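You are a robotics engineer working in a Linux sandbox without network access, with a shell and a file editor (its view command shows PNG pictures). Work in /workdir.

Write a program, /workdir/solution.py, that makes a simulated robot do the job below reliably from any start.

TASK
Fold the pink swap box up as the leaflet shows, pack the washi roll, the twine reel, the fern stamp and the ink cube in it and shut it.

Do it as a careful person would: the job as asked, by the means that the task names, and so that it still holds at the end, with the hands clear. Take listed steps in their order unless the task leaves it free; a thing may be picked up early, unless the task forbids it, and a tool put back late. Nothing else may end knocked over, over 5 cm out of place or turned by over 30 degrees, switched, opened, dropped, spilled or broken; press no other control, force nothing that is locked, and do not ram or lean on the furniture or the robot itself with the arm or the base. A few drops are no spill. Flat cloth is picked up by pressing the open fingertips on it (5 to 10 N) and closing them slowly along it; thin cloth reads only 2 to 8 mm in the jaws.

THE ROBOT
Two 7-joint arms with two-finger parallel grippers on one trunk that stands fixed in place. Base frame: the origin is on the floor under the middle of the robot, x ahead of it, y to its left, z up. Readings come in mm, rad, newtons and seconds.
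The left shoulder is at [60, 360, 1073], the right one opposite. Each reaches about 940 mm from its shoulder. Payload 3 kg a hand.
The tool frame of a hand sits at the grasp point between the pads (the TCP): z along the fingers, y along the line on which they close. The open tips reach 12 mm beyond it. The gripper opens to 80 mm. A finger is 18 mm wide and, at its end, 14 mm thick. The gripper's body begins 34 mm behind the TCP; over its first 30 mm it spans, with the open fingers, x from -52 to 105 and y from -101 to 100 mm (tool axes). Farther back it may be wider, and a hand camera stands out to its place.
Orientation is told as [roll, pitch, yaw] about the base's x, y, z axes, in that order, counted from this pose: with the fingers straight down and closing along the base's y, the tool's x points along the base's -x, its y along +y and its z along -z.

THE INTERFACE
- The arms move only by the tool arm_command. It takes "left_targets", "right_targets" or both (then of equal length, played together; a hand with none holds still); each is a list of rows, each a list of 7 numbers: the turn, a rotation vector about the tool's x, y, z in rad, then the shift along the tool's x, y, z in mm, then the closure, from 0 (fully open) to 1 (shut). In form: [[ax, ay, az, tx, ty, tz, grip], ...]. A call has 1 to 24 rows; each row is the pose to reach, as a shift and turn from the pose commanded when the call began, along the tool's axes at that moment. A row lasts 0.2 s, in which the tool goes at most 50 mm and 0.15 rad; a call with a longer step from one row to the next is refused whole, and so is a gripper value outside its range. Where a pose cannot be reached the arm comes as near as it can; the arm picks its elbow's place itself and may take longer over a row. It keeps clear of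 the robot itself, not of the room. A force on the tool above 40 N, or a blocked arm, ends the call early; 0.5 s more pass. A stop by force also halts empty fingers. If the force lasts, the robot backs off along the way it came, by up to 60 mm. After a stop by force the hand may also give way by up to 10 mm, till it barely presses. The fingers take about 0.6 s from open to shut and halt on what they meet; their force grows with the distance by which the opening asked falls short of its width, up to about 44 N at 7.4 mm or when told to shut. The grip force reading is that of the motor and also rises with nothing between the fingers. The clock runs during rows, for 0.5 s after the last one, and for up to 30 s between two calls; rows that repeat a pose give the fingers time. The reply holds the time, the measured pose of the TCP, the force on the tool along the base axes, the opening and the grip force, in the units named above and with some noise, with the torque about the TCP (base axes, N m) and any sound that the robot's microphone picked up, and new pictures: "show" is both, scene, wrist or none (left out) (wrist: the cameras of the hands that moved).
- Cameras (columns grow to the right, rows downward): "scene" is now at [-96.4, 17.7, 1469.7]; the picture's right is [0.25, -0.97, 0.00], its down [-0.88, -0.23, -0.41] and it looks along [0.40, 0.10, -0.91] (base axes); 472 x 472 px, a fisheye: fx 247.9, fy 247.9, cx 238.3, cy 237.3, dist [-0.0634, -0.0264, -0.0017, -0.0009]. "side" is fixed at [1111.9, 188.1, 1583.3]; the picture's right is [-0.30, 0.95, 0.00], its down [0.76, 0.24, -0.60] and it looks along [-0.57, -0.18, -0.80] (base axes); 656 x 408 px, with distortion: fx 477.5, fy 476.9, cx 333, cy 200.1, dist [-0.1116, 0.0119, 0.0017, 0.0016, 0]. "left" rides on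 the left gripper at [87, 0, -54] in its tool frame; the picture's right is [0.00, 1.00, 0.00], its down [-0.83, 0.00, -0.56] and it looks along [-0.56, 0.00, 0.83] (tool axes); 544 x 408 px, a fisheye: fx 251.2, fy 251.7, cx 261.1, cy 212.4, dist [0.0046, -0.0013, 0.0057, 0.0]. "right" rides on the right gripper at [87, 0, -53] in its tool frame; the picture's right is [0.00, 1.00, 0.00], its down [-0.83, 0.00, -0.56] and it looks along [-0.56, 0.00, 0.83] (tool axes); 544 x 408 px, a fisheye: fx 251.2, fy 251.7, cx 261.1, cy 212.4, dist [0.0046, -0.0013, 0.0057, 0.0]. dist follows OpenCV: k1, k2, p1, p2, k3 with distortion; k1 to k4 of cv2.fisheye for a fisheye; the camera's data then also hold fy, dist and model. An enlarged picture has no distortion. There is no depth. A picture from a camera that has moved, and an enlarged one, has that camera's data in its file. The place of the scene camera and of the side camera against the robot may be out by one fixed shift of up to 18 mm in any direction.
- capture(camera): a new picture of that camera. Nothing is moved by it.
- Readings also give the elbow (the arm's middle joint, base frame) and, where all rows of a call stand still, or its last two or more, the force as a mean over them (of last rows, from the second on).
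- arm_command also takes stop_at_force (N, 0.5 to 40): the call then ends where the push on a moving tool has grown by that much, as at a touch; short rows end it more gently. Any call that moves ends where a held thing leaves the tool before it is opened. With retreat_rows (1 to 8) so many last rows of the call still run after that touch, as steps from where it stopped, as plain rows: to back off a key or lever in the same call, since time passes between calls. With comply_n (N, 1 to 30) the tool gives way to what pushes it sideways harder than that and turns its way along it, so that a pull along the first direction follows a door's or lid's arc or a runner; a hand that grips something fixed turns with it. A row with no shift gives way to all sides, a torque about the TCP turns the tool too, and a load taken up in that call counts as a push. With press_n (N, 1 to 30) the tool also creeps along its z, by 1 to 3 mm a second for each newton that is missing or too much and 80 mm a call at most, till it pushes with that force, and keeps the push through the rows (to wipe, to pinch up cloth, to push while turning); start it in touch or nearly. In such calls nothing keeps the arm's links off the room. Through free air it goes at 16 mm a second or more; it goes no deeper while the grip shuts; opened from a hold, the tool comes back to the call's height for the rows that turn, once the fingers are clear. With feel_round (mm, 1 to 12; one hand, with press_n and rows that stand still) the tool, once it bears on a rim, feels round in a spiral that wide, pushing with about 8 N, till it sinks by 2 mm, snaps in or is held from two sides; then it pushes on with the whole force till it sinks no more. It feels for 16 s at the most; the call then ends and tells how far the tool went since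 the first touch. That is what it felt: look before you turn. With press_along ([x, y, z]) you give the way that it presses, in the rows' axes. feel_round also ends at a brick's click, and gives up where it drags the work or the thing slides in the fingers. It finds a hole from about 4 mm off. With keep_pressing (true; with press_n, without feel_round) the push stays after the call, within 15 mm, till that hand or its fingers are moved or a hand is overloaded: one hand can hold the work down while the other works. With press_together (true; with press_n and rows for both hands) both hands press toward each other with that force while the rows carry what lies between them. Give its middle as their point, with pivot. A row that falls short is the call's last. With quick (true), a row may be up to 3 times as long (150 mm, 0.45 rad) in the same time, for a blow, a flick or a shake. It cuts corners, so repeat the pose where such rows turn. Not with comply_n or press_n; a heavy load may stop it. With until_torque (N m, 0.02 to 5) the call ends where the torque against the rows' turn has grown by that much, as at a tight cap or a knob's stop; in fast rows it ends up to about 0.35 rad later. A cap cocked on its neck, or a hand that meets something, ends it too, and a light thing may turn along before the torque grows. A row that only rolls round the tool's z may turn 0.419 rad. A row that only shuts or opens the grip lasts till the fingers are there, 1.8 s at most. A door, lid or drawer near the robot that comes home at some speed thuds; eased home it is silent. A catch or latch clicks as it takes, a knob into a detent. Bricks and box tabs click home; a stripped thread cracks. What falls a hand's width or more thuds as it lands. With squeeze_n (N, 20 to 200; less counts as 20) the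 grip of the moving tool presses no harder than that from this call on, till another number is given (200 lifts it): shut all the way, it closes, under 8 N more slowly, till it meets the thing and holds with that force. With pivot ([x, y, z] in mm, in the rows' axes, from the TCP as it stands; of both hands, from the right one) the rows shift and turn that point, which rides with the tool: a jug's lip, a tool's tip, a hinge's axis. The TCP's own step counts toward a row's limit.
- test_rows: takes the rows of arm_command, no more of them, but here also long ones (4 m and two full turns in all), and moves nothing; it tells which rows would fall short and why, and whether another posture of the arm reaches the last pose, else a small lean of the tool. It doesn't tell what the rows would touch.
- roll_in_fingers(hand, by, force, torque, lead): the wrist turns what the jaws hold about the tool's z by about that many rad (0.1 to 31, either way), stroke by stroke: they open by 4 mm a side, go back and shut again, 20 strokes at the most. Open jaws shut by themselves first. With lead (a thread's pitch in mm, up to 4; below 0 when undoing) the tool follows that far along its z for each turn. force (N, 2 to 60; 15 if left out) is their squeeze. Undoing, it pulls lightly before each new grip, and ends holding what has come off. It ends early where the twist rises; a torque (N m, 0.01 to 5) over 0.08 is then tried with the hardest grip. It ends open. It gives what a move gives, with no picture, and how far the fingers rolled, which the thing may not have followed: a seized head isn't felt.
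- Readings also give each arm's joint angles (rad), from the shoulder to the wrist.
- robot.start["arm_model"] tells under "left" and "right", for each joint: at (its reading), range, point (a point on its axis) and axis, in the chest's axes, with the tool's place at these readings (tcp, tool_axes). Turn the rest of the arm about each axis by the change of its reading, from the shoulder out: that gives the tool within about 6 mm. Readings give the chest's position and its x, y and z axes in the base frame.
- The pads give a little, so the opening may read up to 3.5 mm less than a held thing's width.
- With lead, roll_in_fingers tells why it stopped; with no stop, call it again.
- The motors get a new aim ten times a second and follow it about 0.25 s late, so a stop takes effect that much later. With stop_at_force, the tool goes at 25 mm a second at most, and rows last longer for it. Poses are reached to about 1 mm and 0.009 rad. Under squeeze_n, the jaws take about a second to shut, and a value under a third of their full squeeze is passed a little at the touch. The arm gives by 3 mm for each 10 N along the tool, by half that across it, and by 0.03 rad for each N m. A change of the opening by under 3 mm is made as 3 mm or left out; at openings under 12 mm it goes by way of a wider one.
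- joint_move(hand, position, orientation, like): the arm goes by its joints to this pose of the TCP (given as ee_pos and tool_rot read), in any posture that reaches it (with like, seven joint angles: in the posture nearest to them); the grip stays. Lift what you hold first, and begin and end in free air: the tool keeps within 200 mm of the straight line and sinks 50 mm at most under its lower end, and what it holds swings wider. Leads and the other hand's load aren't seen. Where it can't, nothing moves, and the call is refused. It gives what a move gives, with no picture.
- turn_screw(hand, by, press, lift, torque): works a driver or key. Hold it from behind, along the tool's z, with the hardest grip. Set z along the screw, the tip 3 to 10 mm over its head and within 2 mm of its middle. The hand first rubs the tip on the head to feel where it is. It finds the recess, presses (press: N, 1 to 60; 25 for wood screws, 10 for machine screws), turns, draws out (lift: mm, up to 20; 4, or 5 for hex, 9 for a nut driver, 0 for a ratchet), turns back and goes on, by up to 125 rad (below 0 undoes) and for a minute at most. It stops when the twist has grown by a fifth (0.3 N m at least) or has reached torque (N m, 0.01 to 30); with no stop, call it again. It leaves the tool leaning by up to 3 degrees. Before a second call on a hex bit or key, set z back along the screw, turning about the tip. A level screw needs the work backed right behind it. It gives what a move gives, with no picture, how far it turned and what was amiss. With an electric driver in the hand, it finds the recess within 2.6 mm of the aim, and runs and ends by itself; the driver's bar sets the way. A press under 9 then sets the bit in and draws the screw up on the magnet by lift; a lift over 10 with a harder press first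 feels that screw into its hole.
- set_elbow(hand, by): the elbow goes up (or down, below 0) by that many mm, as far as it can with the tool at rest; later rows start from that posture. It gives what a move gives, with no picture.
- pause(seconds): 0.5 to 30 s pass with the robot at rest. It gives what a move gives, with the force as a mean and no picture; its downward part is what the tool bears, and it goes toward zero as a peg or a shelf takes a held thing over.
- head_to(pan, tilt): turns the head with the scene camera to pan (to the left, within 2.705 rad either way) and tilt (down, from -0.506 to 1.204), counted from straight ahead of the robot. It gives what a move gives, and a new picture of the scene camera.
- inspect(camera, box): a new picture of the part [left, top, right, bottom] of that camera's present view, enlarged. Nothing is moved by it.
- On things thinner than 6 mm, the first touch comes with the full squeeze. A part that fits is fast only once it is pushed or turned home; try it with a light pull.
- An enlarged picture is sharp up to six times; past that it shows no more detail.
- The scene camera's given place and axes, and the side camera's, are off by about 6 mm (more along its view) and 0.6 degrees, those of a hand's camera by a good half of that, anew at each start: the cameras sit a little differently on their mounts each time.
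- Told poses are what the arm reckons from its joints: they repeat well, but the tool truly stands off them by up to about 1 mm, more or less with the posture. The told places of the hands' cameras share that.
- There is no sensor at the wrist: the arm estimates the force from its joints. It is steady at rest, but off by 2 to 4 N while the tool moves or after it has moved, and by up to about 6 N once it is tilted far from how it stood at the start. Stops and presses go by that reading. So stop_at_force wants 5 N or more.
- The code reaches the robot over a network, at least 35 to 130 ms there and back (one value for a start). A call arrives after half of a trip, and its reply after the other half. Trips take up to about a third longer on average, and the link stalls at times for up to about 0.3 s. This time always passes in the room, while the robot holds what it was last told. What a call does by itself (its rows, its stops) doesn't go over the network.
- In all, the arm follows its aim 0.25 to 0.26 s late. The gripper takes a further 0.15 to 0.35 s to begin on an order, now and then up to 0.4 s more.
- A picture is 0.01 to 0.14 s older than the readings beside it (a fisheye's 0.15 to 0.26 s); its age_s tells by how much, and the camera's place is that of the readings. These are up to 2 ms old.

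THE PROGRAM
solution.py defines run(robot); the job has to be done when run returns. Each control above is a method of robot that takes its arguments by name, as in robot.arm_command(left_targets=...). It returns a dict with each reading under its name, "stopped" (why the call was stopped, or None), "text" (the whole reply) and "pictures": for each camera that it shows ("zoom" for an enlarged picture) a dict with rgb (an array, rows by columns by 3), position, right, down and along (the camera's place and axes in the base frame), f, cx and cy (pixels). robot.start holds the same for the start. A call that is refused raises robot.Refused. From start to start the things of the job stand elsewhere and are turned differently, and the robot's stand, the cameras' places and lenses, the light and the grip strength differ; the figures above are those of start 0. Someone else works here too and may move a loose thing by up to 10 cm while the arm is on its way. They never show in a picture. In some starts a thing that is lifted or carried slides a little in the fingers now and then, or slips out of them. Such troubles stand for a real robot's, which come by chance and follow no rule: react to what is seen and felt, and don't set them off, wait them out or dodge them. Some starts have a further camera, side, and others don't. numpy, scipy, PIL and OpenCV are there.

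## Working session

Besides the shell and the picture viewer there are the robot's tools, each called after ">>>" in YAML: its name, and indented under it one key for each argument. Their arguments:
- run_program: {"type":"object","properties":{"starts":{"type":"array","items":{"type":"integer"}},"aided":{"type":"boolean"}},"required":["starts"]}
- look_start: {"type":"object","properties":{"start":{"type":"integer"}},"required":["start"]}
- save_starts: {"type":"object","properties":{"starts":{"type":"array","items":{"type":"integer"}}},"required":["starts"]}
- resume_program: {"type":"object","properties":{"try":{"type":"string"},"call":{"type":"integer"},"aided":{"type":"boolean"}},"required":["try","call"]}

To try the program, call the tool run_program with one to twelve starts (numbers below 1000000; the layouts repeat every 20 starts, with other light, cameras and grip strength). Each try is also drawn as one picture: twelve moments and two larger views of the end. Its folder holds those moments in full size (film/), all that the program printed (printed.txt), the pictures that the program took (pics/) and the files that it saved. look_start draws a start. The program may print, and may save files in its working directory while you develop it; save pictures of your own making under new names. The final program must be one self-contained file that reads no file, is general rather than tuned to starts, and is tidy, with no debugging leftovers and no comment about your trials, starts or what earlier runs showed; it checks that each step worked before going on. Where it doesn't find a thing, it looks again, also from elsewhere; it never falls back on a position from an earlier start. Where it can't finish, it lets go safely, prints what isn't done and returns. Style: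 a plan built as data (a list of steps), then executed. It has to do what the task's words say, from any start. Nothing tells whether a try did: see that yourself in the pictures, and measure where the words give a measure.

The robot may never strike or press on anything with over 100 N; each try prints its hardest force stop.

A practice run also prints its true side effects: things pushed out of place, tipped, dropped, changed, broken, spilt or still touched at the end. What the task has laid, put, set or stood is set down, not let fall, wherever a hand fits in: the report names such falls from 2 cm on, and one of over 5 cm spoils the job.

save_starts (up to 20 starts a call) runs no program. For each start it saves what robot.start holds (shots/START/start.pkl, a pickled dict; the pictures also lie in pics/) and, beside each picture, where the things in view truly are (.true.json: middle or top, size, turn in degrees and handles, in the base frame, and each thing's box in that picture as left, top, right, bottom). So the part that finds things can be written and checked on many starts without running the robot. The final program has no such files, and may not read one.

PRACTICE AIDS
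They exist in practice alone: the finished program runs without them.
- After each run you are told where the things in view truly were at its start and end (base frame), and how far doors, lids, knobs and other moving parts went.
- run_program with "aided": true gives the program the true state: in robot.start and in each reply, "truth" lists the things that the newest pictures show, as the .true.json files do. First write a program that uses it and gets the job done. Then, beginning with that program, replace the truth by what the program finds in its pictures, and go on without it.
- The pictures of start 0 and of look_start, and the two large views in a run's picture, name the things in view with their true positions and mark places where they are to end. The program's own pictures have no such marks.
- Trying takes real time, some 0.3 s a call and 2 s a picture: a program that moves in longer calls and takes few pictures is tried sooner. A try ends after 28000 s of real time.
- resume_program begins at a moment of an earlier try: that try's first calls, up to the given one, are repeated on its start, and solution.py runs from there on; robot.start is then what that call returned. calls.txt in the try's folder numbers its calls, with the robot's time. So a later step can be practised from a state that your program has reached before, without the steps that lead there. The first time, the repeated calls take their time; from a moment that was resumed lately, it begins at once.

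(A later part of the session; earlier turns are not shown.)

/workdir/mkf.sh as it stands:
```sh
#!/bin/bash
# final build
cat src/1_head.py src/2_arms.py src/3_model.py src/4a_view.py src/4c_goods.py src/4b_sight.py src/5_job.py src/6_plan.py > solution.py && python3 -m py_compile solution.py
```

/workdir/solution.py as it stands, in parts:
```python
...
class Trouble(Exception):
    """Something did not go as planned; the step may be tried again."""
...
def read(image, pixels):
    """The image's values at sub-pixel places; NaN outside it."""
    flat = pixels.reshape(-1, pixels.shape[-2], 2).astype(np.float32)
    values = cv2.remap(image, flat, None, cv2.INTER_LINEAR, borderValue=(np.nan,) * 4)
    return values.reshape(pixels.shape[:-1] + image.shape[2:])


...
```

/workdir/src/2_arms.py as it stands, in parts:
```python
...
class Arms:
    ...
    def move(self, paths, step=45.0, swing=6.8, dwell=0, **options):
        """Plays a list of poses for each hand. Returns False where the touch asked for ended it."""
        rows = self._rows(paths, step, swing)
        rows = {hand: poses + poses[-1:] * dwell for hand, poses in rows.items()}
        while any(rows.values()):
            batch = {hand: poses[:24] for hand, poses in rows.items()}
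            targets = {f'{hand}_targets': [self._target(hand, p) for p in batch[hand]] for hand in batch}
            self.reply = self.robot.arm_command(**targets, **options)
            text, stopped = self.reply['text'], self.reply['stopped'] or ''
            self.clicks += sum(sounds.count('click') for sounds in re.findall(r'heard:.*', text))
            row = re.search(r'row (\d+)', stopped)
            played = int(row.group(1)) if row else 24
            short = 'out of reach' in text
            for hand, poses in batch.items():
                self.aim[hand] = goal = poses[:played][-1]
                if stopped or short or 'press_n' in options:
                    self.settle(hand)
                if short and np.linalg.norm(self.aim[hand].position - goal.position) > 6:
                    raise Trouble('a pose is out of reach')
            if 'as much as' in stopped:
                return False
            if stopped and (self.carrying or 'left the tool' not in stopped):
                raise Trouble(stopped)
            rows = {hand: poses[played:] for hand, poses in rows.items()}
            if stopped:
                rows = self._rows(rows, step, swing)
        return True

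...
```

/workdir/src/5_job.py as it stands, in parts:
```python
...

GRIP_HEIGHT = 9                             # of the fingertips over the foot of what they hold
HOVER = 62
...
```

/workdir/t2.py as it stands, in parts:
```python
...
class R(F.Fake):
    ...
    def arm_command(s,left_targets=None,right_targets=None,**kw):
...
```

```bash
cd /workdir; python3 - <<'E'
s=open('src/5_job.py').read()
s=s.replace("GRIP_HEIGHT = 9                             # of the fingertips over the foot of what they hold","GRIP_HEIGHT = 10                            # of the fingertips over an item's foot; just clears the tray's rim")
open('src/5_job.py','w').write(s)
s=open('src/2_arms.py').read()
s=s.replace("""            self.reply = self.robot.arm_command(**targets, **options)
""","""            try:
                self.reply = self.robot.arm_command(**targets, **options)
            except self.robot.Refused as refusal:
                raise Trouble(f'a move was refused: {refusal}') from refusal
""")
open('src/2_arms.py','w').write(s)
E
./mkf.sh; wc -l solution.py; awk 'length>120' solution.py | wc -l; python3 -m pyflakes solution.py 2>&1 | head; cat src/4c_goods.py; cp -r src /tmp/src_069
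```

```text
1670 solution.py
0
python3.13: No module named pyflakes
# ---------------------------------------------------------------------------------------------- the goods in pictures

TINTS = np.array([[2.5, -2.5, 0], [0, -2.5, 2.5], [1 / 3, 1 / 3, 1 / 3]], np.float32).T
TEMPLATE_HALF = 54


def distance_to(item, yaw, points):
    """How far points that are counted from an item's middle lie outside its outline."""
    if not item.period:
        return np.linalg.norm(points, axis=-1) - item.width / 2
    return (abs(points @ turn(z=yaw)[:2, :2]) - (item.length / 2, item.width / 2)).max(axis=-1)


def paint_item(item, yaw, step, ground, eye):
    """An item and a margin of ground as seen from eye, drawn on the plane of its top, and their mask."""
    points = np.dstack(np.meshgrid(*[np.arange(-TEMPLATE_HALF, TEMPLATE_HALF + step / 2, step)] * 2))
    body = np.min([distance_to(item, yaw, points + (points - eye[:2]) * depth / eye[2])
                   for depth in span(0, item.height, 4)], axis=0)
    layers = [(body + 1, item.looks.side), (distance_to(item, yaw, points), item.looks.top)]
    for a, b, angle, colour in item.looks.marks:
        layers.append((b * (np.linalg.norm(points @ turn(z=yaw + angle)[:2, :2] / (a, b), axis=2) - 1), colour))
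    picture = np.zeros(3) + ground
    for distance, colour in layers:
        picture = picture + np.clip(0.5 - distance / 2, 0, 1)[..., None] * (colour - picture)
    return (picture @ TINTS).astype(np.float32), (body < 5).astype(np.float32)


def match_item(view, item, top, half, step, yaws, ground):
    """The best fit of an item round a point at the height of its top: its score up to 1, place and yaw."""
    image = np.log(view.from_above(view.rgb, top, half + TEMPLATE_HALF, step) + 20) @ TINTS
    unseen = np.isnan(image[..., 0])
    image[unseen] = 0
    best = -1.0, top, 0.0

    def sums(values, weights):
        return cv2.matchTemplate(values.astype(np.float32), weights, cv2.TM_CCORR)

    for yaw in yaws:
        template, mask = paint_item(item, yaw, step, ground, view.position - top)
        mask /= mask.sum()
        template -= np.tensordot(mask, template)
        variance = sums((image ** 2).sum(axis=2), mask) - sum(sums(image[..., k], mask) ** 2 for k in range(3))
        score = 2 * sums(image, template * mask[..., None]) / (variance + np.tensordot(mask, template ** 2).sum())
        score[sums(unseen, mask) > 0.08] = -1
        _, value, _, spot = cv2.minMaxLoc(score)
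        if value > best[0]:
            best = value, top + vec(*vec(*spot) * step - half, 0), yaw
    return best


def find_item(view, item, table, middle, half, ground_at):
    """Where an item stands within about half of a point of the table, and the score of that fit."""
    tiles = np.arange(-(half // 64), half // 64 + 1) * 64
    tops = [vec(middle[0] + x, middle[1] + y, table + FOOT + item.height) for x in tiles for y in tiles]
    yaws = np.arange(0, item.period or 1, 15)
    _, top, yaw = max((match_item(view, item, top, 36, 2, yaws, ground_at(top)) for top in tops),
                      key=lambda fit: fit[0])
    yaws = yaw + span(-12, 12, 1.5) if item.period else yaws
    score, top, yaw = match_item(view, item, top, 5, 0.5, yaws, ground_at(top))
    return score, Spot(top - item.height * UP, yaw)
```

>>> run_program:
  starts: [1000,1001,1002,1003,1004,1005,1006,1007,1008,1009]
  aided: false

```text
start 1000: the program ran to its end; ended at 1030 s after 612 calls; force stops 0; side effects: none; picture: runs/069_start1000/film.png
truly, at the start (base frame, mm): pink swap box middle [646.0, 144.0, 761.0], turned -1.0 degrees; washi roll middle [679.0, -223.0, 774.0], turned -100.0 degrees; pink swap box inside top [646.0, 146.0, 763.0], turned -1.0 degrees; twine reel middle [665.0, -301.0, 779.0], turned -100.0 degrees; fern stamp middle [601.0, -209.0, 775.0], turned -96.0 degrees; ink cube middle [587.0, -287.0, 774.0], turned -105.0 degrees; pink swap box left side middle [551.0, 145.0, 761.0], turned to 0.0 degrees (shut 90.0, open 0.0); pink swap box front wall middle [645.0, 43.0, 761.0], turned to -0.0 degrees (shut 90.0, open 0.0); pink swap box left front ear middle [550.0, 42.0, 761.0], turned to -0.0 degrees (shut 90.0, open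 0.0); pink swap box wall top middle [645.0, 19.0, 761.0], turned to 0.0 degrees (shut 90.0, open 0.0); pink swap box back wall middle [647.0, 245.0, 761.0], turned to -0.0 degrees (shut 90.0, open 0.0); pink swap box right side middle [742.0, 143.0, 761.0], turned to 0.0 degrees (shut 90.0, open 0.0); pink swap box inner wall middle [645.0, -6.0, 761.0], turned to 0.0 degrees (shut 90.0, open 0.0); pink swap box left back ear middle [552.0, 245.0, 761.0], turned to 0.0 degrees (shut 90.0, open 0.0); pink swap box right front ear middle [741.0, 40.0, 761.0], turned to -0.0 degrees (shut 90.0, open 0.0); box leaflet middle [855.0, 217.0, 883.0], turned -89.0 degrees
truly, at the end (base frame, mm): pink swap box middle [586.0, 137.0, 761.0], turned -3.0 degrees; washi roll middle [559.0, 177.0, 773.0], turned -38.0 degrees; pink swap box inside top [586.0, 139.0, 763.0], turned -3.0 degrees; twine reel middle [618.0, 176.0, 778.0], turned -168.0 degrees; fern stamp middle [615.0, 110.0, 774.0], turned 177.0 degrees; ink cube middle [556.0, 116.0, 773.0], turned 177.0 degrees; pink swap box wall top middle [582.0, 61.0, 805.0], turned to 90.5 degrees (shut 90.0, open 0.0); pink swap box front wall middle [582.0, 58.0, 783.0], turned to 89.3 degrees (shut 90.0, open 0.0); pink swap box inner wall middle [582.0, 65.0, 783.0], turned to 88.6 degrees (shut 90.0, open 0.0); pink swap box right front ear middle [629.0, 59.0, 783.0], turned to 89.5 degrees (shut 90.0, open 0.0); pink swap box left front ear middle [535.0, 64.0, 783.0], turned to 89.5 degrees (shut 90.0, open 0.0); pink swap box lid flap middle [582.0, 72.0, 782.0], turned to 102.5 degrees (shut 90.0, open 0.0); pink swap box lid middle [586.0, 142.0, 801.0], turned to 91.9 degrees (shut 90.0, open 0.0); pink swap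 box back wall middle [590.0, 216.0, 783.0], turned to 90.6 degrees (shut 90.0, open 0.0); pink swap box left back ear middle [540.0, 215.0, 783.0], turned to 90.0 degrees (shut 90.0, open 0.0); pink swap box right back ear middle [639.0, 210.0, 783.0], turned to 90.0 degrees (shut 90.0, open 0.0)
truly, parts that move: pink swap box left side turns from 90 (shut) to 0 (open) degrees: 0 at the start, 0 to 139.8 on the way, 89.3 at the end; pink swap box front wall turns from 90 (shut) to 0 (open) degrees: -0 at the start, -0 to 90.7 on the way, 89.3 at the end; pink swap box left front ear turns from 90 (shut) to 0 (open) degrees: -0 at the start, -11.4 to 150.5 on the way, 89.5 at the end; pink swap box wall top turns from 90 (shut) to 0 (open) degrees: 0 at the start, 0 to 97.6 on the way, 90.5 at the end; pink swap box back wall turns from 90 (shut) to 0 (open) degrees: -0 at the start, -1.1 to 90.6 on the way, 90.6 at the end; pink swap box right side turns from 90 (shut) to 0 (open) degrees: 0 at the start, 0 to 141.6 on the way, 89.3 at the end; pink swap box inner wall turns from 90 (shut) to 0 (open) degrees: 0 at the start, 0 to 109.1 on the way, 88.6 at the end; pink swap box left back ear turns from 90 (shut) to 0 (open) degrees: 0 at the start, -11.4 to 154.4 on the way, 90 at the end
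The box is folded, packed and shut.

start 1001: the program ran to its end; ended at 1065 s after 638 calls; force stops 0; side effects: none; picture: runs/069_start1001/film.png
truly, at the start (base frame, mm): pink swap box middle [557.0, 241.0, 761.0], turned 14.0 degrees; washi roll middle [585.0, -164.0, 774.0], turned -177.0 degrees; pink swap box inside top [557.0, 243.0, 763.0], turned 14.0 degrees; twine reel middle [505.0, -168.0, 779.0], turned -177.0 degrees; fern stamp middle [581.0, -84.0, 775.0], turned -173.0 degrees; ink cube middle [501.0, -88.0, 774.0], turned 178.0 degrees; box leaflet middle [765.0, 300.0, 883.0], turned -90.0 degrees; pink swap box right side middle [650.0, 264.0, 761.0], turned to 0.0 degrees (shut 90.0, open 0.0); pink swap box right back ear middle [625.0, 361.0, 761.0], turned to 0.0 degrees (shut 90.0, open 0.0); pink swap box back wall middle [533.0, 339.0, 761.0], turned to -0.0 degrees (shut 90.0, open 0.0); journal cover middle [782.0, -185.0, 799.0], turned to -0.0 degrees (shut 0.0, open 192.0); pink swap box right front ear middle [675.0, 165.0, 761.0], turned to -0.0 degrees (shut 90.0, open 0.0); brown junk journal middle [788.0, -192.0, 779.0], turned -102.0 degrees; pink swap box front wall middle [581.0, 143.0, 761.0], turned to -0.0 degrees (shut 90.0, open 0.0); cream goods tray middle [543.0, -126.0, 766.0], turned -177.0 degrees; pink swap box right lid wing middle [592.0, 455.0, 761.0], turned to 0.0 degrees (shut 90.0, open 0.0)
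truly, at the end (base frame, mm): pink swap box middle [522.0, 142.0, 761.0], turned -4.0 degrees; washi roll middle [498.0, 181.0, 773.0], turned -112.0 degrees; pink swap box inside top [522.0, 144.0, 763.0], turned -4.0 degrees; twine reel middle [555.0, 179.0, 778.0], turned 113.0 degrees; fern stamp middle [549.0, 116.0, 774.0], turned 176.0 degrees; ink cube middle [489.0, 122.0, 773.0], turned 85.0 degrees; pink swap box wall top middle [516.0, 66.0, 805.0], turned to 90.5 degrees (shut 90.0, open 0.0); pink swap box front wall middle [516.0, 63.0, 783.0], turned to 89.3 degrees (shut 90.0, open 0.0); pink swap box inner wall middle [517.0, 70.0, 783.0], turned to 88.6 degrees (shut 90.0, open 0.0); pink swap box lid flap middle [517.0, 75.0, 783.0], turned to 95.3 degrees (shut 90.0, open 0.0); pink swap box right front ear middle [563.0, 63.0, 783.0], turned to 89.5 degrees (shut 90.0, open 0.0); pink swap box left front ear middle [469.0, 70.0, 783.0], turned to 89.5 degrees (shut 90.0, open 0.0); cream goods tray middle [543.0, -126.0, 766.0], turned -177.0 degrees; pink swap box lid middle [522.0, 146.0, 802.0], turned to 91.3 degrees (shut 90.0, open 0.0); pink swap box back wall middle [528.0, 220.0, 783.0], turned to 90.6 degrees (shut 90.0, open 0.0); pink swap box right back ear middle [578.0, 213.0, 783.0], turned to 90.0 degrees (shut 90.0, open 0.0)
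truly, parts that move: pink swap box right side turns from 90 (shut) to 0 (open) degrees: 0 at the start, 0 to 141.1 on the way, 89.2 at the end; pink swap box right back ear turns from 90 (shut) to 0 (open) degrees: 0 at the start, -14.1 to 151.4 on the way, 90 at the end; pink swap box back wall turns from 90 (shut) to 0 (open) degrees: -0 at the start, -1 to 90.6 on the way, 90.6 at the end; journal cover turns from 0 (shut) to 192 (open) degrees: -0 at the start, -0 to -0 on the way, -0 at the end; pink swap box right front ear turns from 90 (shut) to 0 (open) degrees: -0 at the start, -14.1 to 152.4 on the way, 89.5 at the end; pink swap box front wall turns from 90 (shut) to 0 (open) degrees: -0 at the start, -0 to 91 on the way, 89.3 at the end; pink swap box right lid wing turns from 90 (shut) to 0 (open) degrees: 0 at the start, 0 to 100.1 on the way, 87.4 at the end; pink swap box wall top turns from 90 (shut) to 0 (open) degrees: 0 at the start, 0 to 96.7 on the way, 90.5 at the end
The box is folded, packed and shut.

start 1002: the program ran to its end; ended at 1066 s after 655 calls; force stops 0; side effects: none; picture: runs/069_start1002/film.png
truly, at the start (base frame, mm): pink swap box middle [637.0, 154.0, 761.0], turned -6.0 degrees; washi roll middle [589.0, -65.0, 774.0], turned -3.0 degrees; pink swap box inside top [637.0, 155.0, 763.0], turned -6.0 degrees; twine reel middle [669.0, -69.0, 779.0], turned -3.0 degrees; fern stamp middle [585.0, -145.0, 775.0], turned 1.0 degrees; ink cube middle [665.0, -149.0, 774.0], turned -8.0 degrees; pink swap box back wall middle [648.0, 254.0, 761.0], turned to -0.0 degrees (shut 90.0, open 0.0); pink swap box left side middle [542.0, 164.0, 761.0], turned to 0.0 degrees (shut 90.0, open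 0.0); pink swap box right side middle [732.0, 143.0, 761.0], turned to 0.0 degrees (shut 90.0, open 0.0); pink swap box left back ear middle [553.0, 263.0, 761.0], turned to 0.0 degrees (shut 90.0, open 0.0); pink swap box right back ear middle [743.0, 243.0, 761.0], turned to 0.0 degrees (shut 90.0, open 0.0); pink swap box front wall middle [627.0, 53.0, 761.0], turned to -0.0 degrees (shut 90.0, open 0.0); pink swap box lid middle [658.0, 349.0, 761.0], turned to 0.0 degrees (shut 90.0, open 0.0); box leaflet middle [865.0, 300.0, 883.0], turned -90.0 degrees; pink swap box wall top middle [624.0, 29.0, 761.0], turned to 0.0 degrees (shut 90.0, open 0.0); pink swap box left front ear middle [531.0, 61.0, 761.0], turned to -0.0 degrees (shut 90.0, open 0.0)
truly, at the end (base frame, mm): pink swap box middle [585.0, 145.0, 761.0], turned -4.0 degrees; washi roll middle [558.0, 185.0, 773.0], turned 57.0 degrees; pink swap box inside top [586.0, 146.0, 763.0], turned -4.0 degrees; twine reel middle [618.0, 181.0, 778.0], turned -73.0 degrees; fern stamp middle [613.0, 118.0, 774.0], turned -4.0 degrees; ink cube middle [553.0, 124.0, 773.0], turned -94.0 degrees; pink swap box wall top middle [580.0, 69.0, 805.0], turned to 90.1 degrees (shut 90.0, open 0.0); pink swap box front wall middle [580.0, 65.0, 783.0], turned to 89.3 degrees (shut 90.0, open 0.0); pink swap box inner wall middle [581.0, 73.0, 783.0], turned to 88.9 degrees (shut 90.0, open 0.0); pink swap box left front ear middle [533.0, 72.0, 783.0], turned to 89.5 degrees (shut 90.0, open 0.0); pink swap box lid flap middle [581.0, 78.0, 782.0], turned to 96.2 degrees (shut 90.0, open 0.0); pink swap box right front ear middle [627.0, 66.0, 783.0], turned to 89.5 degrees (shut 90.0, open 0.0); cream goods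 tray middle [627.0, -107.0, 766.0], turned -3.0 degrees; pink swap box lid middle [586.0, 149.0, 802.0], turned to 91.5 degrees (shut 90.0, open 0.0); pink swap box back wall middle [591.0, 223.0, 783.0], turned to 90.6 degrees (shut 90.0, open 0.0); pink swap box right back ear middle [640.0, 217.0, 783.0], turned to 90.0 degrees (shut 90.0, open 0.0)
truly, parts that move: pink swap box back wall turns from 90 (shut) to 0 (open) degrees: -0 at the start, -1 to 90.6 on the way, 90.6 at the end; pink swap box left side turns from 90 (shut) to 0 (open) degrees: 0 at the start, 0 to 140.3 on the way, 89.3 at the end; pink swap box right side turns from 90 (shut) to 0 (open) degrees: 0 at the start, 0 to 140.3 on the way, 89.3 at the end; pink swap box left back ear turns from 90 (shut) to 0 (open) degrees: 0 at the start, -12.4 to 151.4 on the way, 90 at the end; pink swap box right back ear turns from 90 (shut) to 0 (open) degrees: 0 at the start, -12.3 to 152.3 on the way, 90 at the end; pink swap box front wall turns from 90 (shut) to 0 (open) degrees: -0 at the start, -0 to 91.1 on the way, 89.3 at the end; pink swap box lid turns from 90 (shut) to 0 (open) degrees: 0 at the start, -0.4 to 91.5 on the way, 91.5 at the end; pink swap box wall top turns from 90 (shut) to 0 (open) degrees: 0 at the start, 0 to 98.4 on the way, 90.1 at the end
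Trouble in "pack the fern stamp": stopped in row 3 (right hand): the held thing left the tool; the commanded pose is now the measured one
The box is folded, packed and shut.

start 1003: the program ran to its end; ended at 1054 s after 622 calls; force stops 0; side effects: none; picture: runs/069_start1003/film.png
truly, at the start (base frame, mm): pink swap box middle [725.0, 219.0, 761.0], turned -1.0 degrees; washi roll middle [655.0, -88.0, 774.0], turned 4.0 degrees; pink swap box inside top [725.0, 221.0, 763.0], turned -1.0 degrees; twine reel middle [735.0, -82.0, 779.0], turned 4.0 degrees; fern stamp middle [661.0, -168.0, 775.0], turned 8.0 degrees; ink cube middle [741.0, -162.0, 774.0], turned -1.0 degrees; pink swap box left side middle [630.0, 221.0, 761.0], turned to 0.0 degrees (shut 90.0, open 0.0); pink swap box left front ear middle [628.0, 118.0, 761.0], turned to -0.0 degrees (shut 90.0, open 0.0); cream goods tray middle [698.0, -125.0, 766.0], turned 4.0 degrees; pink swap box left back ear middle [631.0, 321.0, 761.0], turned to 0.0 degrees (shut 90.0, open 0.0); pink swap box front wall middle [724.0, 119.0, 761.0], turned to -0.0 degrees (shut 90.0, open 0.0); pink swap box wall top middle [723.0, 94.0, 761.0], turned to 0.0 degrees (shut 90.0, open 0.0); pink swap box inner wall middle [723.0, 69.0, 761.0], turned to 0.0 degrees (shut 90.0, open 0.0); pink swap box back wall middle [727.0, 320.0, 761.0], turned to -0.0 degrees (shut 90.0, open 0.0); pink swap box left lid wing middle [642.0, 420.0, 761.0], turned to 0.0 degrees (shut 90.0, open 0.0); pink swap box right side middle [821.0, 218.0, 761.0], turned to 0.0 degrees (shut 90.0, open 0.0)
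truly, at the end (base frame, mm): pink swap box middle [635.0, 138.0, 761.0], turned -4.0 degrees; washi roll middle [609.0, 176.0, 773.0], turned 66.0 degrees; pink swap box inside top [635.0, 140.0, 763.0], turned -4.0 degrees; twine reel middle [665.0, 175.0, 778.0], turned -65.0 degrees; fern stamp middle [661.0, 112.0, 774.0], turned -3.0 degrees; ink cube middle [600.0, 118.0, 773.0], turned -94.0 degrees; pink swap box wall top middle [630.0, 63.0, 805.0], turned to 90.2 degrees (shut 90.0, open 0.0); pink swap box front wall middle [630.0, 59.0, 783.0], turned to 89.3 degrees (shut 90.0, open 0.0); pink swap box inner wall middle [630.0, 66.0, 783.0], turned to 88.8 degrees (shut 90.0, open 0.0); pink swap box right front ear middle [677.0, 60.0, 783.0], turned to 89.5 degrees (shut 90.0, open 0.0); pink swap box left front ear middle [583.0, 66.0, 783.0], turned to 89.5 degrees (shut 90.0, open 0.0); pink swap box lid flap middle [630.0, 72.0, 781.0], turned to 95.4 degrees (shut 90.0, open 0.0); cream goods tray middle [698.0, -125.0, 766.0], turned 4.0 degrees; pink swap box lid middle [635.0, 143.0, 801.0], turned to 91.8 degrees (shut 90.0, open 0.0); pink swap box back wall middle [640.0, 217.0, 783.0], turned to 90.6 degrees (shut 90.0, open 0.0); pink swap box left back ear middle [590.0, 217.0, 783.0], turned to 90.0 degrees (shut 90.0, open 0.0)
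truly, parts that move: pink swap box left side turns from 90 (shut) to 0 (open) degrees: 0 at the start, 0 to 139.2 on the way, 89.3 at the end; pink swap box left front ear turns from 90 (shut) to 0 (open) degrees: -0 at the start, -10.1 to 152.3 on the way, 89.5 at the end; pink swap box left back ear turns from 90 (shut) to 0 (open) degrees: 0 at the start, -10.1 to 151.4 on the way, 90 at the end; pink swap box front wall turns from 90 (shut) to 0 (open) degrees: -0 at the start, -0 to 90.8 on the way, 89.3 at the end; pink swap box wall top turns from 90 (shut) to 0 (open) degrees: 0 at the start, 0 to 98.4 on the way, 90.2 at the end; pink swap box inner wall turns from 90 (shut) to 0 (open) degrees: 0 at the start, 0 to 106.8 on the way, 88.8 at the end; pink swap box back wall turns from 90 (shut) to 0 (open) degrees: -0 at the start, -1 to 90.6 on the way, 90.6 at the end; pink swap box left lid wing turns from 90 (shut) to 0 (open) degrees: 0 at the start, 0 to 107.6 on the way, 87.4 at the end
The box is folded, packed and shut.

start 1004: the program ran to its end; ended at 1104 s after 635 calls; force stops 0; side effects: none; picture: runs/069_start1004/film.png
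truly, at the start (base frame, mm): pink swap box middle [580.0, 232.0, 761.0], turned 25.0 degrees; washi roll middle [595.0, -53.0, 774.0], turned -81.0 degrees; pink swap box inside top [580.0, 234.0, 763.0], turned 25.0 degrees; twine reel middle [608.0, -132.0, 779.0], turned -81.0 degrees; fern stamp middle [516.0, -66.0, 775.0], turned -77.0 degrees; ink cube middle [529.0, -145.0, 774.0], turned -86.0 degrees; pink swap box back wall middle [538.0, 323.0, 761.0], turned to -0.0 degrees (shut 90.0, open 0.0); pink swap box left back ear middle [451.0, 282.0, 761.0], turned to 0.0 degrees (shut 90.0, open 0.0); pink swap box left side middle [494.0, 192.0, 761.0], turned to 0.0 degrees (shut 90.0, open 0.0); cream goods tray middle [562.0, -99.0, 766.0], turned -81.0 degrees; pink swap box right back ear middle [624.0, 363.0, 761.0], turned to 0.0 degrees (shut 90.0, open 0.0); pink swap box right side middle [667.0, 273.0, 761.0], turned to -0.0 degrees (shut 90.0, open 0.0); pink swap box lid middle [497.0, 410.0, 761.0], turned to -0.0 degrees (shut 90.0, open 0.0); pink swap box front wall middle [623.0, 141.0, 761.0], turned to -0.0 degrees (shut 90.0, open 0.0); pink swap box left lid wing middle [418.0, 376.0, 761.0], turned to 0.0 degrees (shut 90.0, open 0.0); pink swap box left front ear middle [537.0, 98.0, 761.0], turned to -0.0 degrees (shut 90.0, open 0.0)
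truly, at the end (base frame, mm): pink swap box middle [537.0, 159.0, 761.0], turned -4.0 degrees; washi roll middle [513.0, 197.0, 773.0], turned 41.0 degrees; pink swap box inside top [537.0, 160.0, 763.0], turned -4.0 degrees; twine reel middle [571.0, 194.0, 778.0], turned -151.0 degrees; fern stamp middle [565.0, 130.0, 774.0], turned -3.0 degrees; ink cube middle [506.0, 137.0, 773.0], turned -4.0 degrees; pink swap box wall top middle [531.0, 83.0, 805.0], turned to 89.9 degrees (shut 90.0, open 0.0); pink swap box front wall middle [531.0, 80.0, 783.0], turned to 89.3 degrees (shut 90.0, open 0.0); pink swap box inner wall middle [532.0, 87.0, 783.0], turned to 89.1 degrees (shut 90.0, open 0.0); pink swap box right front ear middle [578.0, 79.0, 783.0], turned to 89.5 degrees (shut 90.0, open 0.0); pink swap box lid flap middle [532.0, 92.0, 782.0], turned to 95.7 degrees (shut 90.0, open 0.0); pink swap box left front ear middle [484.0, 87.0, 783.0], turned to 89.5 degrees (shut 90.0, open 0.0); cream goods tray middle [562.0, -99.0, 766.0], turned -81.0 degrees; pink swap box lid middle [538.0, 163.0, 802.0], turned to 91.4 degrees (shut 90.0, open 0.0); pink swap box back wall middle [544.0, 237.0, 783.0], turned to 90.6 degrees (shut 90.0, open 0.0); pink swap box right back ear middle [593.0, 230.0, 783.0], turned to 90.1 degrees (shut 90.0, open 0.0)
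truly, parts that move: pink swap box back wall turns from 90 (shut) to 0 (open) degrees: -0 at the start, -1.1 to 90.6 on the way, 90.6 at the end; pink swap box left back ear turns from 90 (shut) to 0 (open) degrees: 0 at the start, -12.3 to 152 on the way, 90 at the end; pink swap box left side turns from 90 (shut) to 0 (open) degrees: 0 at the start, 0 to 140.3 on the way, 89.2 at the end; pink swap box right back ear turns from 90 (shut) to 0 (open) degrees: 0 at the start, -12.3 to 155.1 on the way, 90.1 at the end; pink swap box right side turns from 90 (shut) to 0 (open) degrees: -0 at the start, -0 to 140.3 on the way, 89.3 at the end; pink swap box lid turns from 90 (shut) to 0 (open) degrees: -0 at the start, -0.4 to 91.4 on the way, 91.4 at the end; pink swap box front wall turns from 90 (shut) to 0 (open) degrees: -0 at the start, -0 to 91 on the way, 89.3 at the end; pink swap box left lid wing turns from 90 (shut) to 0 (open) degrees: 0 at the start, 0 to 111.5 on the way, 87.4 at the end
The box is folded, packed and shut.

start 1005: the program ran to its end; ended at 1207 s after 711 calls; force stops 0; side effects: none; picture: runs/069_start1005/film.png
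truly, at the start (base frame, mm): pink swap box middle [502.0, 80.0, 761.0], turned -1.0 degrees; washi roll middle [419.0, -238.0, 774.0], turned 30.0 degrees; pink swap box inside top [502.0, 82.0, 763.0], turned -1.0 degrees; twine reel middle [488.0, -197.0, 779.0], turned 30.0 degrees; fern stamp middle [459.0, -307.0, 775.0], turned 34.0 degrees; ink cube middle [528.0, -267.0, 774.0], turned 25.0 degrees; pink swap box front wall middle [500.0, -21.0, 761.0], turned to -0.0 degrees (shut 90.0, open 0.0); pink swap box left side middle [406.0, 82.0, 761.0], turned to 0.0 degrees (shut 90.0, open 0.0); pink swap box wall top middle [499.0, -45.0, 761.0], turned to 0.0 degrees (shut 90.0, open 0.0); pink swap box left front ear middle [404.0, -20.0, 761.0], turned to -0.0 degrees (shut 90.0, open 0.0); pink swap box right side middle [598.0, 78.0, 761.0], turned to 0.0 degrees (shut 90.0, open 0.0); pink swap box inner wall middle [499.0, -70.0, 761.0], turned to 0.0 degrees (shut 90.0, open 0.0); pink swap box back wall middle [504.0, 181.0, 761.0], turned to -0.0 degrees (shut 90.0, open 0.0); pink swap box right front ear middle [595.0, -25.0, 761.0], turned to -0.0 degrees (shut 90.0, open 0.0); pink swap box left back ear middle [409.0, 182.0, 761.0], turned to 0.0 degrees (shut 90.0, open 0.0); pink swap box right back ear middle [600.0, 178.0, 761.0], turned to 0.0 degrees (shut 90.0, open 0.0)
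truly, at the end (base frame, mm): pink swap box middle [484.0, 138.0, 761.0], turned -5.0 degrees; washi roll middle [456.0, 175.0, 773.0], turned 90.0 degrees; pink swap box inside top [484.0, 139.0, 763.0], turned -5.0 degrees; twine reel middle [516.0, 171.0, 778.0], turned -40.0 degrees; fern stamp middle [509.0, 107.0, 774.0], turned -4.0 degrees; ink cube middle [450.0, 115.0, 773.0], turned 85.0 degrees; pink swap box wall top middle [478.0, 62.0, 805.0], turned to 90.0 degrees (shut 90.0, open 0.0); pink swap box front wall middle [477.0, 58.0, 783.0], turned to 89.3 degrees (shut 90.0, open 0.0); pink swap box inner wall middle [478.0, 66.0, 783.0], turned to 89.0 degrees (shut 90.0, open 0.0); pink swap box left front ear middle [431.0, 66.0, 783.0], turned to 89.5 degrees (shut 90.0, open 0.0); pink swap box right front ear middle [525.0, 58.0, 783.0], turned to 89.5 degrees (shut 90.0, open 0.0); pink swap box lid flap middle [479.0, 73.0, 782.0], turned to 103.0 degrees (shut 90.0, open 0.0); pink swap box back wall middle [490.0, 216.0, 783.0], turned to 90.6 degrees (shut 90.0, open 0.0); pink swap box lid middle [484.0, 142.0, 801.0], turned to 92.0 degrees (shut 90.0, open 0.0); pink swap box left back ear middle [440.0, 217.0, 783.0], turned to 90.0 degrees (shut 90.0, open 0.0); pink swap box right back ear middle [540.0, 209.0, 783.0], turned to 90.0 degrees (shut 90.0, open 0.0)
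truly, parts that move: pink swap box front wall turns from 90 (shut) to 0 (open) degrees: -0 at the start, -0 to 90.6 on the way, 89.3 at the end; pink swap box left side turns from 90 (shut) to 0 (open) degrees: 0 at the start, 0 to 140.4 on the way, 89.3 at the end; pink swap box wall top turns from 90 (shut) to 0 (open) degrees: 0 at the start, 0 to 97 on the way, 90 at the end; pink swap box left front ear turns from 90 (shut) to 0 (open) degrees: -0 at the start, -12.7 to 149.8 on the way, 89.5 at the end; pink swap box right side turns from 90 (shut) to 0 (open) degrees: 0 at the start, 0 to 141.3 on the way, 89.3 at the end; pink swap box inner wall turns from 90 (shut) to 0 (open) degrees: 0 at the start, 0 to 109.7 on the way, 89 at the end; pink swap box back wall turns from 90 (shut) to 0 (open) degrees: -0 at the start, -1.1 to 90.6 on the way, 90.6 at the end; pink swap box right front ear turns from 90 (shut) to 0 (open) degrees: -0 at the start, -14.5 to 150.3 on the way, 89.5 at the end
The box is folded, packed and shut.

start 1006: the program ran to its end; ended at 1216 s after 722 calls; force stops 1, the hardest at 40 N; side effects: none; picture: runs/069_start1006/film.png
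truly, at the start (base frame, mm): pink swap box middle [524.0, 225.0, 761.0], turned -1.0 degrees; washi roll middle [458.0, -81.0, 774.0], turned -20.0 degrees; pink swap box inside top [524.0, 227.0, 763.0], turned -1.0 degrees; twine reel middle [533.0, -108.0, 779.0], turned -20.0 degrees; fern stamp middle [431.0, -156.0, 775.0], turned -16.0 degrees; ink cube middle [506.0, -183.0, 774.0], turned -25.0 degrees; box leaflet middle [715.0, 350.0, 883.0], turned -90.0 degrees; cream goods tray middle [482.0, -132.0, 766.0], turned -20.0 degrees; pink swap box right back ear middle [621.0, 324.0, 761.0], turned to 0.0 degrees (shut 90.0, open 0.0); pink swap box right side middle [620.0, 224.0, 761.0], turned to 0.0 degrees (shut 90.0, open 0.0); pink swap box back wall middle [526.0, 326.0, 761.0], turned to -0.0 degrees (shut 90.0, open 0.0); pink swap box right lid wing middle [613.0, 423.0, 761.0], turned to 0.0 degrees (shut 90.0, open 0.0); pink swap box lid middle [527.0, 422.0, 761.0], turned to 0.0 degrees (shut 90.0, open 0.0); pink swap box right front ear middle [618.0, 121.0, 761.0], turned to -0.0 degrees (shut 90.0, open 0.0); pink swap box left back ear middle [430.0, 327.0, 761.0], turned to 0.0 degrees (shut 90.0, open 0.0); pink swap box front wall middle [523.0, 125.0, 761.0], turned to -0.0 degrees (shut 90.0, open 0.0)
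truly, at the end (base frame, mm): pink swap box middle [483.0, 139.0, 761.0], turned -4.0 degrees; washi roll middle [457.0, 178.0, 773.0], turned 41.0 degrees; pink swap box inside top [483.0, 141.0, 763.0], turned -4.0 degrees; twine reel middle [517.0, 175.0, 778.0], turned -90.0 degrees; fern stamp middle [512.0, 112.0, 774.0], turned -4.0 degrees; ink cube middle [453.0, 118.0, 773.0], turned -94.0 degrees; pink swap box wall top middle [478.0, 63.0, 804.0], turned to 90.9 degrees (shut 90.0, open 0.0); pink swap box front wall middle [478.0, 60.0, 783.0], turned to 89.3 degrees (shut 90.0, open 0.0); pink swap box inner wall middle [478.0, 67.0, 783.0], turned to 88.2 degrees (shut 90.0, open 0.0); pink swap box left front ear middle [431.0, 67.0, 783.0], turned to 89.5 degrees (shut 90.0, open 0.0); pink swap box right front ear middle [525.0, 60.0, 783.0], turned to 89.5 degrees (shut 90.0, open 0.0); pink swap box lid flap middle [479.0, 73.0, 782.0], turned to 96.1 degrees (shut 90.0, open 0.0); cream goods tray middle [482.0, -132.0, 766.0], turned -20.0 degrees; pink swap box lid middle [483.0, 144.0, 801.0], turned to 91.8 degrees (shut 90.0, open 0.0); pink swap box back wall middle [489.0, 218.0, 783.0], turned to 90.6 degrees (shut 90.0, open 0.0); box leaflet middle [715.0, 350.0, 883.0], turned -90.0 degrees
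truly, parts that move: pink swap box right back ear turns from 90 (shut) to 0 (open) degrees: 0 at the start, -13 to 151.9 on the way, 90 at the end; pink swap box right side turns from 90 (shut) to 0 (open) degrees: 0 at the start, 0 to 140.6 on the way, 89.3 at the end; pink swap box back wall turns from 90 (shut) to 0 (open) degrees: -0 at the start, -1.1 to 90.6 on the way, 90.6 at the end; pink swap box right lid wing turns from 90 (shut) to 0 (open) degrees: 0 at the start, 0 to 100.8 on the way, 87.4 at the end; pink swap box lid turns from 90 (shut) to 0 (open) degrees: 0 at the start, -0.3 to 91.8 on the way, 91.8 at the end; pink swap box right front ear turns from 90 (shut) to 0 (open) degrees: -0 at the start, -13.1 to 149.3 on the way, 89.5 at the end; pink swap box left back ear turns from 90 (shut) to 0 (open) degrees: 0 at the start, -12.1 to 154.1 on the way, 90 at the end; pink swap box front wall turns from 90 (shut) to 0 (open) degrees: -0 at the start, -0 to 90.7 on the way, 89.3 at the end
Trouble in "slide the blank into place": stopped in row 5 (left hand): the force on the tool passed its limit at 40 N (the readings are from after the stop); the commanded pose is now the measured one
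The box is folded, packed and shut.

start 1007: the program ran to its end; ended at 118 s after 73 calls; force stops 0; side effects: none; picture: runs/069_start1007/film.png
truly, at the start (base frame, mm): pink swap box middle [541.0, 128.0, 761.0], turned 6.0 degrees; washi roll middle [585.0, -123.0, 774.0], turned -105.0 degrees; pink swap box inside top [541.0, 130.0, 763.0], turned 6.0 degrees; twine reel middle [564.0, -200.0, 779.0], turned -105.0 degrees; fern stamp middle [508.0, -102.0, 775.0], turned -101.0 degrees; ink cube middle [487.0, -179.0, 774.0], turned -110.0 degrees; box leaflet middle [757.0, 256.0, 883.0], turned -91.0 degrees; cream goods tray middle [536.0, -151.0, 766.0], turned -105.0 degrees; pink swap box right side middle [636.0, 138.0, 761.0], turned to 0.0 degrees (shut 90.0, open 0.0); pink swap box right back ear middle [626.0, 237.0, 761.0], turned to 0.0 degrees (shut 90.0, open 0.0); journal cover middle [782.0, -235.0, 799.0], turned to -0.0 degrees (shut 0.0, open 192.0); pink swap box back wall middle [531.0, 228.0, 761.0], turned to -0.0 degrees (shut 90.0, open 0.0); pink swap box right front ear middle [647.0, 36.0, 761.0], turned to -0.0 degrees (shut 90.0, open 0.0); brown junk journal middle [788.0, -242.0, 779.0], turned -102.0 degrees; pink swap box right lid wing middle [606.0, 335.0, 761.0], turned to 0.0 degrees (shut 90.0, open 0.0); pink swap box front wall middle [551.0, 28.0, 761.0], turned to -0.0 degrees (shut 90.0, open 0.0)
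truly, at the end (base frame, mm): pink swap box middle [541.0, 128.0, 761.0], turned 6.0 degrees; washi roll middle [585.0, -123.0, 774.0], turned -105.0 degrees; pink swap box inside top [541.0, 130.0, 763.0], turned 6.0 degrees; twine reel middle [564.0, -200.0, 779.0], turned -105.0 degrees; fern stamp middle [508.0, -102.0, 775.0], turned -101.0 degrees; ink cube middle [487.0, -179.0, 774.0], turned -110.0 degrees; cream goods tray middle [536.0, -151.0, 766.0], turned -105.0 degrees; pink swap box back wall middle [531.0, 228.0, 761.0], turned to -0.0 degrees (shut 90.0, open 0.0); pink swap box right side middle [636.0, 138.0, 761.0], turned to 0.0 degrees (shut 90.0, open 0.0); pink swap box left side middle [446.0, 118.0, 761.0], turned to 0.0 degrees (shut 90.0, open 0.0); pink swap box inner wall middle [557.0, -21.0, 761.0], turned to 0.0 degrees (shut 90.0, open 0.0); pink swap box right back ear middle [626.0, 237.0, 761.0], turned to 0.0 degrees (shut 90.0, open 0.0); pink swap box front wall middle [551.0, 28.0, 761.0], turned to -0.0 degrees (shut 90.0, open 0.0); pink swap box left back ear middle [436.0, 218.0, 761.0], turned to 0.0 degrees (shut 90.0, open 0.0); pink swap box wall top middle [554.0, 3.0, 761.0], turned to 0.0 degrees (shut 90.0, open 0.0); pink swap box right front ear middle [647.0, 36.0, 761.0], turned to -0.0 degrees (shut 90.0, open 0.0)
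truly, parts that move: pink swap box right side turns from 90 (shut) to 0 (open) degrees: 0 at the start, 0 to 0 on the way, 0 at the end; pink swap box right back ear turns from 90 (shut) to 0 (open) degrees: 0 at the start, 0 to 0 on the way, 0 at the end; journal cover turns from 0 (shut) to 192 (open) degrees: -0 at the start, -0 to -0 on the way, -0 at the end; pink swap box back wall turns from 90 (shut) to 0 (open) degrees: -0 at the start, -0 to -0 on the way, -0 at the end; pink swap box right front ear turns from 90 (shut) to 0 (open) degrees: -0 at the start, -0 to -0 on the way, -0 at the end; pink swap box right lid wing turns from 90 (shut) to 0 (open) degrees: 0 at the start, 0 to 0 on the way, 0 at the end; pink swap box front wall turns from 90 (shut) to 0 (open) degrees: -0 at the start, -0 to -0 on the way, -0 at the end; pink swap box inner wall turns from 90 (shut) to 0 (open) degrees: 0 at the start, 0 to 0 on the way, 0 at the end
Trouble in "find the blank and the table": the box has been moved
Trouble in "find the blank and the table": the box has been moved
Trouble in "find the blank and the table": the box has been moved
Not done: find the blank and the table; find the goods; fold the far side up; fold the near side up; fold the front ears in; fold the back ears in; square the sides; raise the front wall; roll the front wall over; press its tabs home; raise the back wall; fold the far wing in; fold the tuck in; fold the near wing in; pack the washi roll; pack the twine reel; pack the fern stamp; pack the ink cube; slide the box into place; press the front wall level again; bring the lid over, wings inside; shut the lid, tuck inside

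start 1008: the program ran to its end; ended at 1075 s after 634 calls; force stops 0; side effects: none; picture: runs/069_start1008/film.png
truly, at the start (base frame, mm): pink swap box middle [650.0, 86.0, 761.0], turned -2.0 degrees; washi roll middle [677.0, -186.0, 774.0], turned -105.0 degrees; pink swap box inside top [650.0, 88.0, 763.0], turned -2.0 degrees; twine reel middle [657.0, -263.0, 779.0], turned -105.0 degrees; fern stamp middle [600.0, -166.0, 775.0], turned -101.0 degrees; ink cube middle [580.0, -243.0, 774.0], turned -110.0 degrees; pink swap box left back ear middle [559.0, 190.0, 761.0], turned to 0.0 degrees (shut 90.0, open 0.0); pink swap box left side middle [555.0, 90.0, 761.0], turned to 0.0 degrees (shut 90.0, open 0.0); pink swap box back wall middle [654.0, 187.0, 761.0], turned to -0.0 degrees (shut 90.0, open 0.0); pink swap box left lid wing middle [572.0, 289.0, 761.0], turned to 0.0 degrees (shut 90.0, open 0.0); pink swap box lid middle [658.0, 283.0, 761.0], turned to 0.0 degrees (shut 90.0, open 0.0); pink swap box left front ear middle [551.0, -13.0, 761.0], turned to -0.0 degrees (shut 90.0, open 0.0); pink swap box front wall middle [646.0, -14.0, 761.0], turned to -0.0 degrees (shut 90.0, open 0.0); pink swap box right back ear middle [749.0, 183.0, 761.0], turned to 0.0 degrees (shut 90.0, open 0.0); cream goods tray middle [629.0, -214.0, 766.0], turned -105.0 degrees; pink swap box right side middle [746.0, 83.0, 761.0], turned to 0.0 degrees (shut 90.0, open 0.0)
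truly, at the end (base frame, mm): pink swap box middle [585.0, 139.0, 761.0], turned -3.0 degrees; washi roll middle [558.0, 176.0, 773.0], turned -59.0 degrees; pink swap box inside top [585.0, 140.0, 763.0], turned -3.0 degrees; twine reel middle [616.0, 175.0, 778.0], turned -173.0 degrees; fern stamp middle [612.0, 111.0, 774.0], turned 177.0 degrees; ink cube middle [551.0, 118.0, 773.0], turned 177.0 degrees; pink swap box wall top middle [581.0, 63.0, 805.0], turned to 90.3 degrees (shut 90.0, open 0.0); pink swap box front wall middle [581.0, 59.0, 783.0], turned to 89.3 degrees (shut 90.0, open 0.0); pink swap box inner wall middle [581.0, 67.0, 783.0], turned to 88.7 degrees (shut 90.0, open 0.0); pink swap box right front ear middle [628.0, 60.0, 783.0], turned to 89.5 degrees (shut 90.0, open 0.0); pink swap box left front ear middle [534.0, 65.0, 783.0], turned to 89.5 degrees (shut 90.0, open 0.0); pink swap box lid flap middle [581.0, 74.0, 781.0], turned to 102.5 degrees (shut 90.0, open 0.0); pink swap box lid middle [585.0, 143.0, 801.0], turned to 92.0 degrees (shut 90.0, open 0.0); pink swap box back wall middle [589.0, 217.0, 783.0], turned to 90.6 degrees (shut 90.0, open 0.0); pink swap box right back ear middle [639.0, 212.0, 783.0], turned to 90.0 degrees (shut 90.0, open 0.0); pink swap box left back ear middle [539.0, 217.0, 783.0], turned to 90.0 degrees (shut 90.0, open 0.0)
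truly, parts that move: pink swap box left back ear turns from 90 (shut) to 0 (open) degrees: 0 at the start, -12.4 to 152.3 on the way, 90 at the end; pink swap box left side turns from 90 (shut) to 0 (open) degrees: 0 at the start, 0 to 140.3 on the way, 89.3 at the end; pink swap box back wall turns from 90 (shut) to 0 (open) degrees: -0 at the start, -1.1 to 90.6 on the way, 90.6 at the end; pink swap box left lid wing turns from 90 (shut) to 0 (open) degrees: 0 at the start, 0 to 106 on the way, 87.4 at the end; pink swap box lid turns from 90 (shut) to 0 (open) degrees: 0 at the start, -0.4 to 92 on the way, 92 at the end; pink swap box left front ear turns from 90 (shut) to 0 (open) degrees: -0 at the start, -12.4 to 148.1 on the way, 89.5 at the end; pink swap box front wall turns from 90 (shut) to 0 (open) degrees: -0 at the start, -0 to 90.9 on the way, 89.3 at the end; pink swap box right back ear turns from 90 (shut) to 0 (open) degrees: 0 at the start, -13.2 to 152.3 on the way, 90 at the end
The box is folded, packed and shut.

start 1009: the program ran to its end; ended at 1060 s after 636 calls; force stops 0; side effects: none; picture: runs/069_start1009/film.png
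truly, at the start (base frame, mm): pink swap box middle [530.0, 87.0, 761.0], turned 18.0 degrees; washi roll middle [533.0, -227.0, 774.0], turned -176.0 degrees; pink swap box inside top [529.0, 89.0, 763.0], turned 18.0 degrees; twine reel middle [454.0, -233.0, 779.0], turned -176.0 degrees; fern stamp middle [527.0, -147.0, 775.0], turned -172.0 degrees; ink cube middle [447.0, -153.0, 774.0], turned 179.0 degrees; box leaflet middle [765.0, 250.0, 883.0], turned -90.0 degrees; pink swap box right back ear middle [591.0, 212.0, 761.0], turned to 0.0 degrees (shut 90.0, open 0.0); cream goods tray middle [490.0, -190.0, 766.0], turned -176.0 degrees; pink swap box right side middle [621.0, 116.0, 761.0], turned to 0.0 degrees (shut 90.0, open 0.0); pink swap box back wall middle [499.0, 183.0, 761.0], turned to -0.0 degrees (shut 90.0, open 0.0); pink swap box right lid wing middle [552.0, 303.0, 761.0], turned to 0.0 degrees (shut 90.0, open 0.0); journal cover middle [782.0, -235.0, 799.0], turned to -0.0 degrees (shut 0.0, open 192.0); pink swap box lid middle [471.0, 275.0, 761.0], turned to -0.0 degrees (shut 90.0, open 0.0); brown junk journal middle [788.0, -242.0, 779.0], turned -102.0 degrees; pink swap box right front ear middle [652.0, 18.0, 761.0], turned to -0.0 degrees (shut 90.0, open 0.0)
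truly, at the end (base frame, mm): pink swap box middle [526.0, 145.0, 761.0], turned 0.0 degrees; washi roll middle [495.0, 183.0, 773.0], turned -111.0 degrees; pink swap box inside top [526.0, 147.0, 763.0], turned 0.0 degrees; twine reel middle [557.0, 183.0, 778.0], turned 119.0 degrees; fern stamp middle [556.0, 119.0, 774.0], turned 180.0 degrees; ink cube middle [496.0, 121.0, 773.0], turned 88.0 degrees; pink swap box wall top middle [525.0, 69.0, 804.0], turned to 91.9 degrees (shut 90.0, open 0.0); pink swap box front wall middle [525.0, 66.0, 783.0], turned to 89.3 degrees (shut 90.0, open 0.0); pink swap box inner wall middle [525.0, 73.0, 783.0], turned to 87.1 degrees (shut 90.0, open 0.0); pink swap box right front ear middle [573.0, 69.0, 783.0], turned to 89.5 degrees (shut 90.0, open 0.0); pink swap box left front ear middle [478.0, 69.0, 783.0], turned to 89.5 degrees (shut 90.0, open 0.0); pink swap box lid flap middle [525.0, 79.0, 781.0], turned to 95.9 degrees (shut 90.0, open 0.0); pink swap box back wall middle [526.0, 224.0, 783.0], turned to 90.6 degrees (shut 90.0, open 0.0); pink swap box lid middle [526.0, 150.0, 801.0], turned to 92.1 degrees (shut 90.0, open 0.0); pink swap box left back ear middle [476.0, 221.0, 783.0], turned to 90.1 degrees (shut 90.0, open 0.0); pink swap box right back ear middle [576.0, 221.0, 783.0], turned to 90.0 degrees (shut 90.0, open 0.0)
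truly, parts that move: pink swap box right back ear turns from 90 (shut) to 0 (open) degrees: 0 at the start, -14.5 to 153.5 on the way, 90 at the end; pink swap box right side turns from 90 (shut) to 0 (open) degrees: 0 at the start, 0 to 141.3 on the way, 89.4 at the end; pink swap box back wall turns from 90 (shut) to 0 (open) degrees: -0 at the start, -1.1 to 90.6 on the way, 90.6 at the end; pink swap box right lid wing turns from 90 (shut) to 0 (open) degrees: 0 at the start, 0 to 102.6 on the way, 87.4 at the end; journal cover turns from 0 (shut) to 192 (open) degrees: -0 at the start, -0 to -0 on the way, -0 at the end; pink swap box lid turns from 90 (shut) to 0 (open) degrees: -0 at the start, -0.4 to 92.1 on the way, 92.1 at the end; pink swap box right front ear turns from 90 (shut) to 0 (open) degrees: -0 at the start, -14.5 to 150.5 on the way, 89.5 at the end; pink swap box left front ear turns from 90 (shut) to 0 (open) degrees: -0 at the start, -12.6 to 152 on the way, 89.5 at the end
The box is folded, packed and shut.
```

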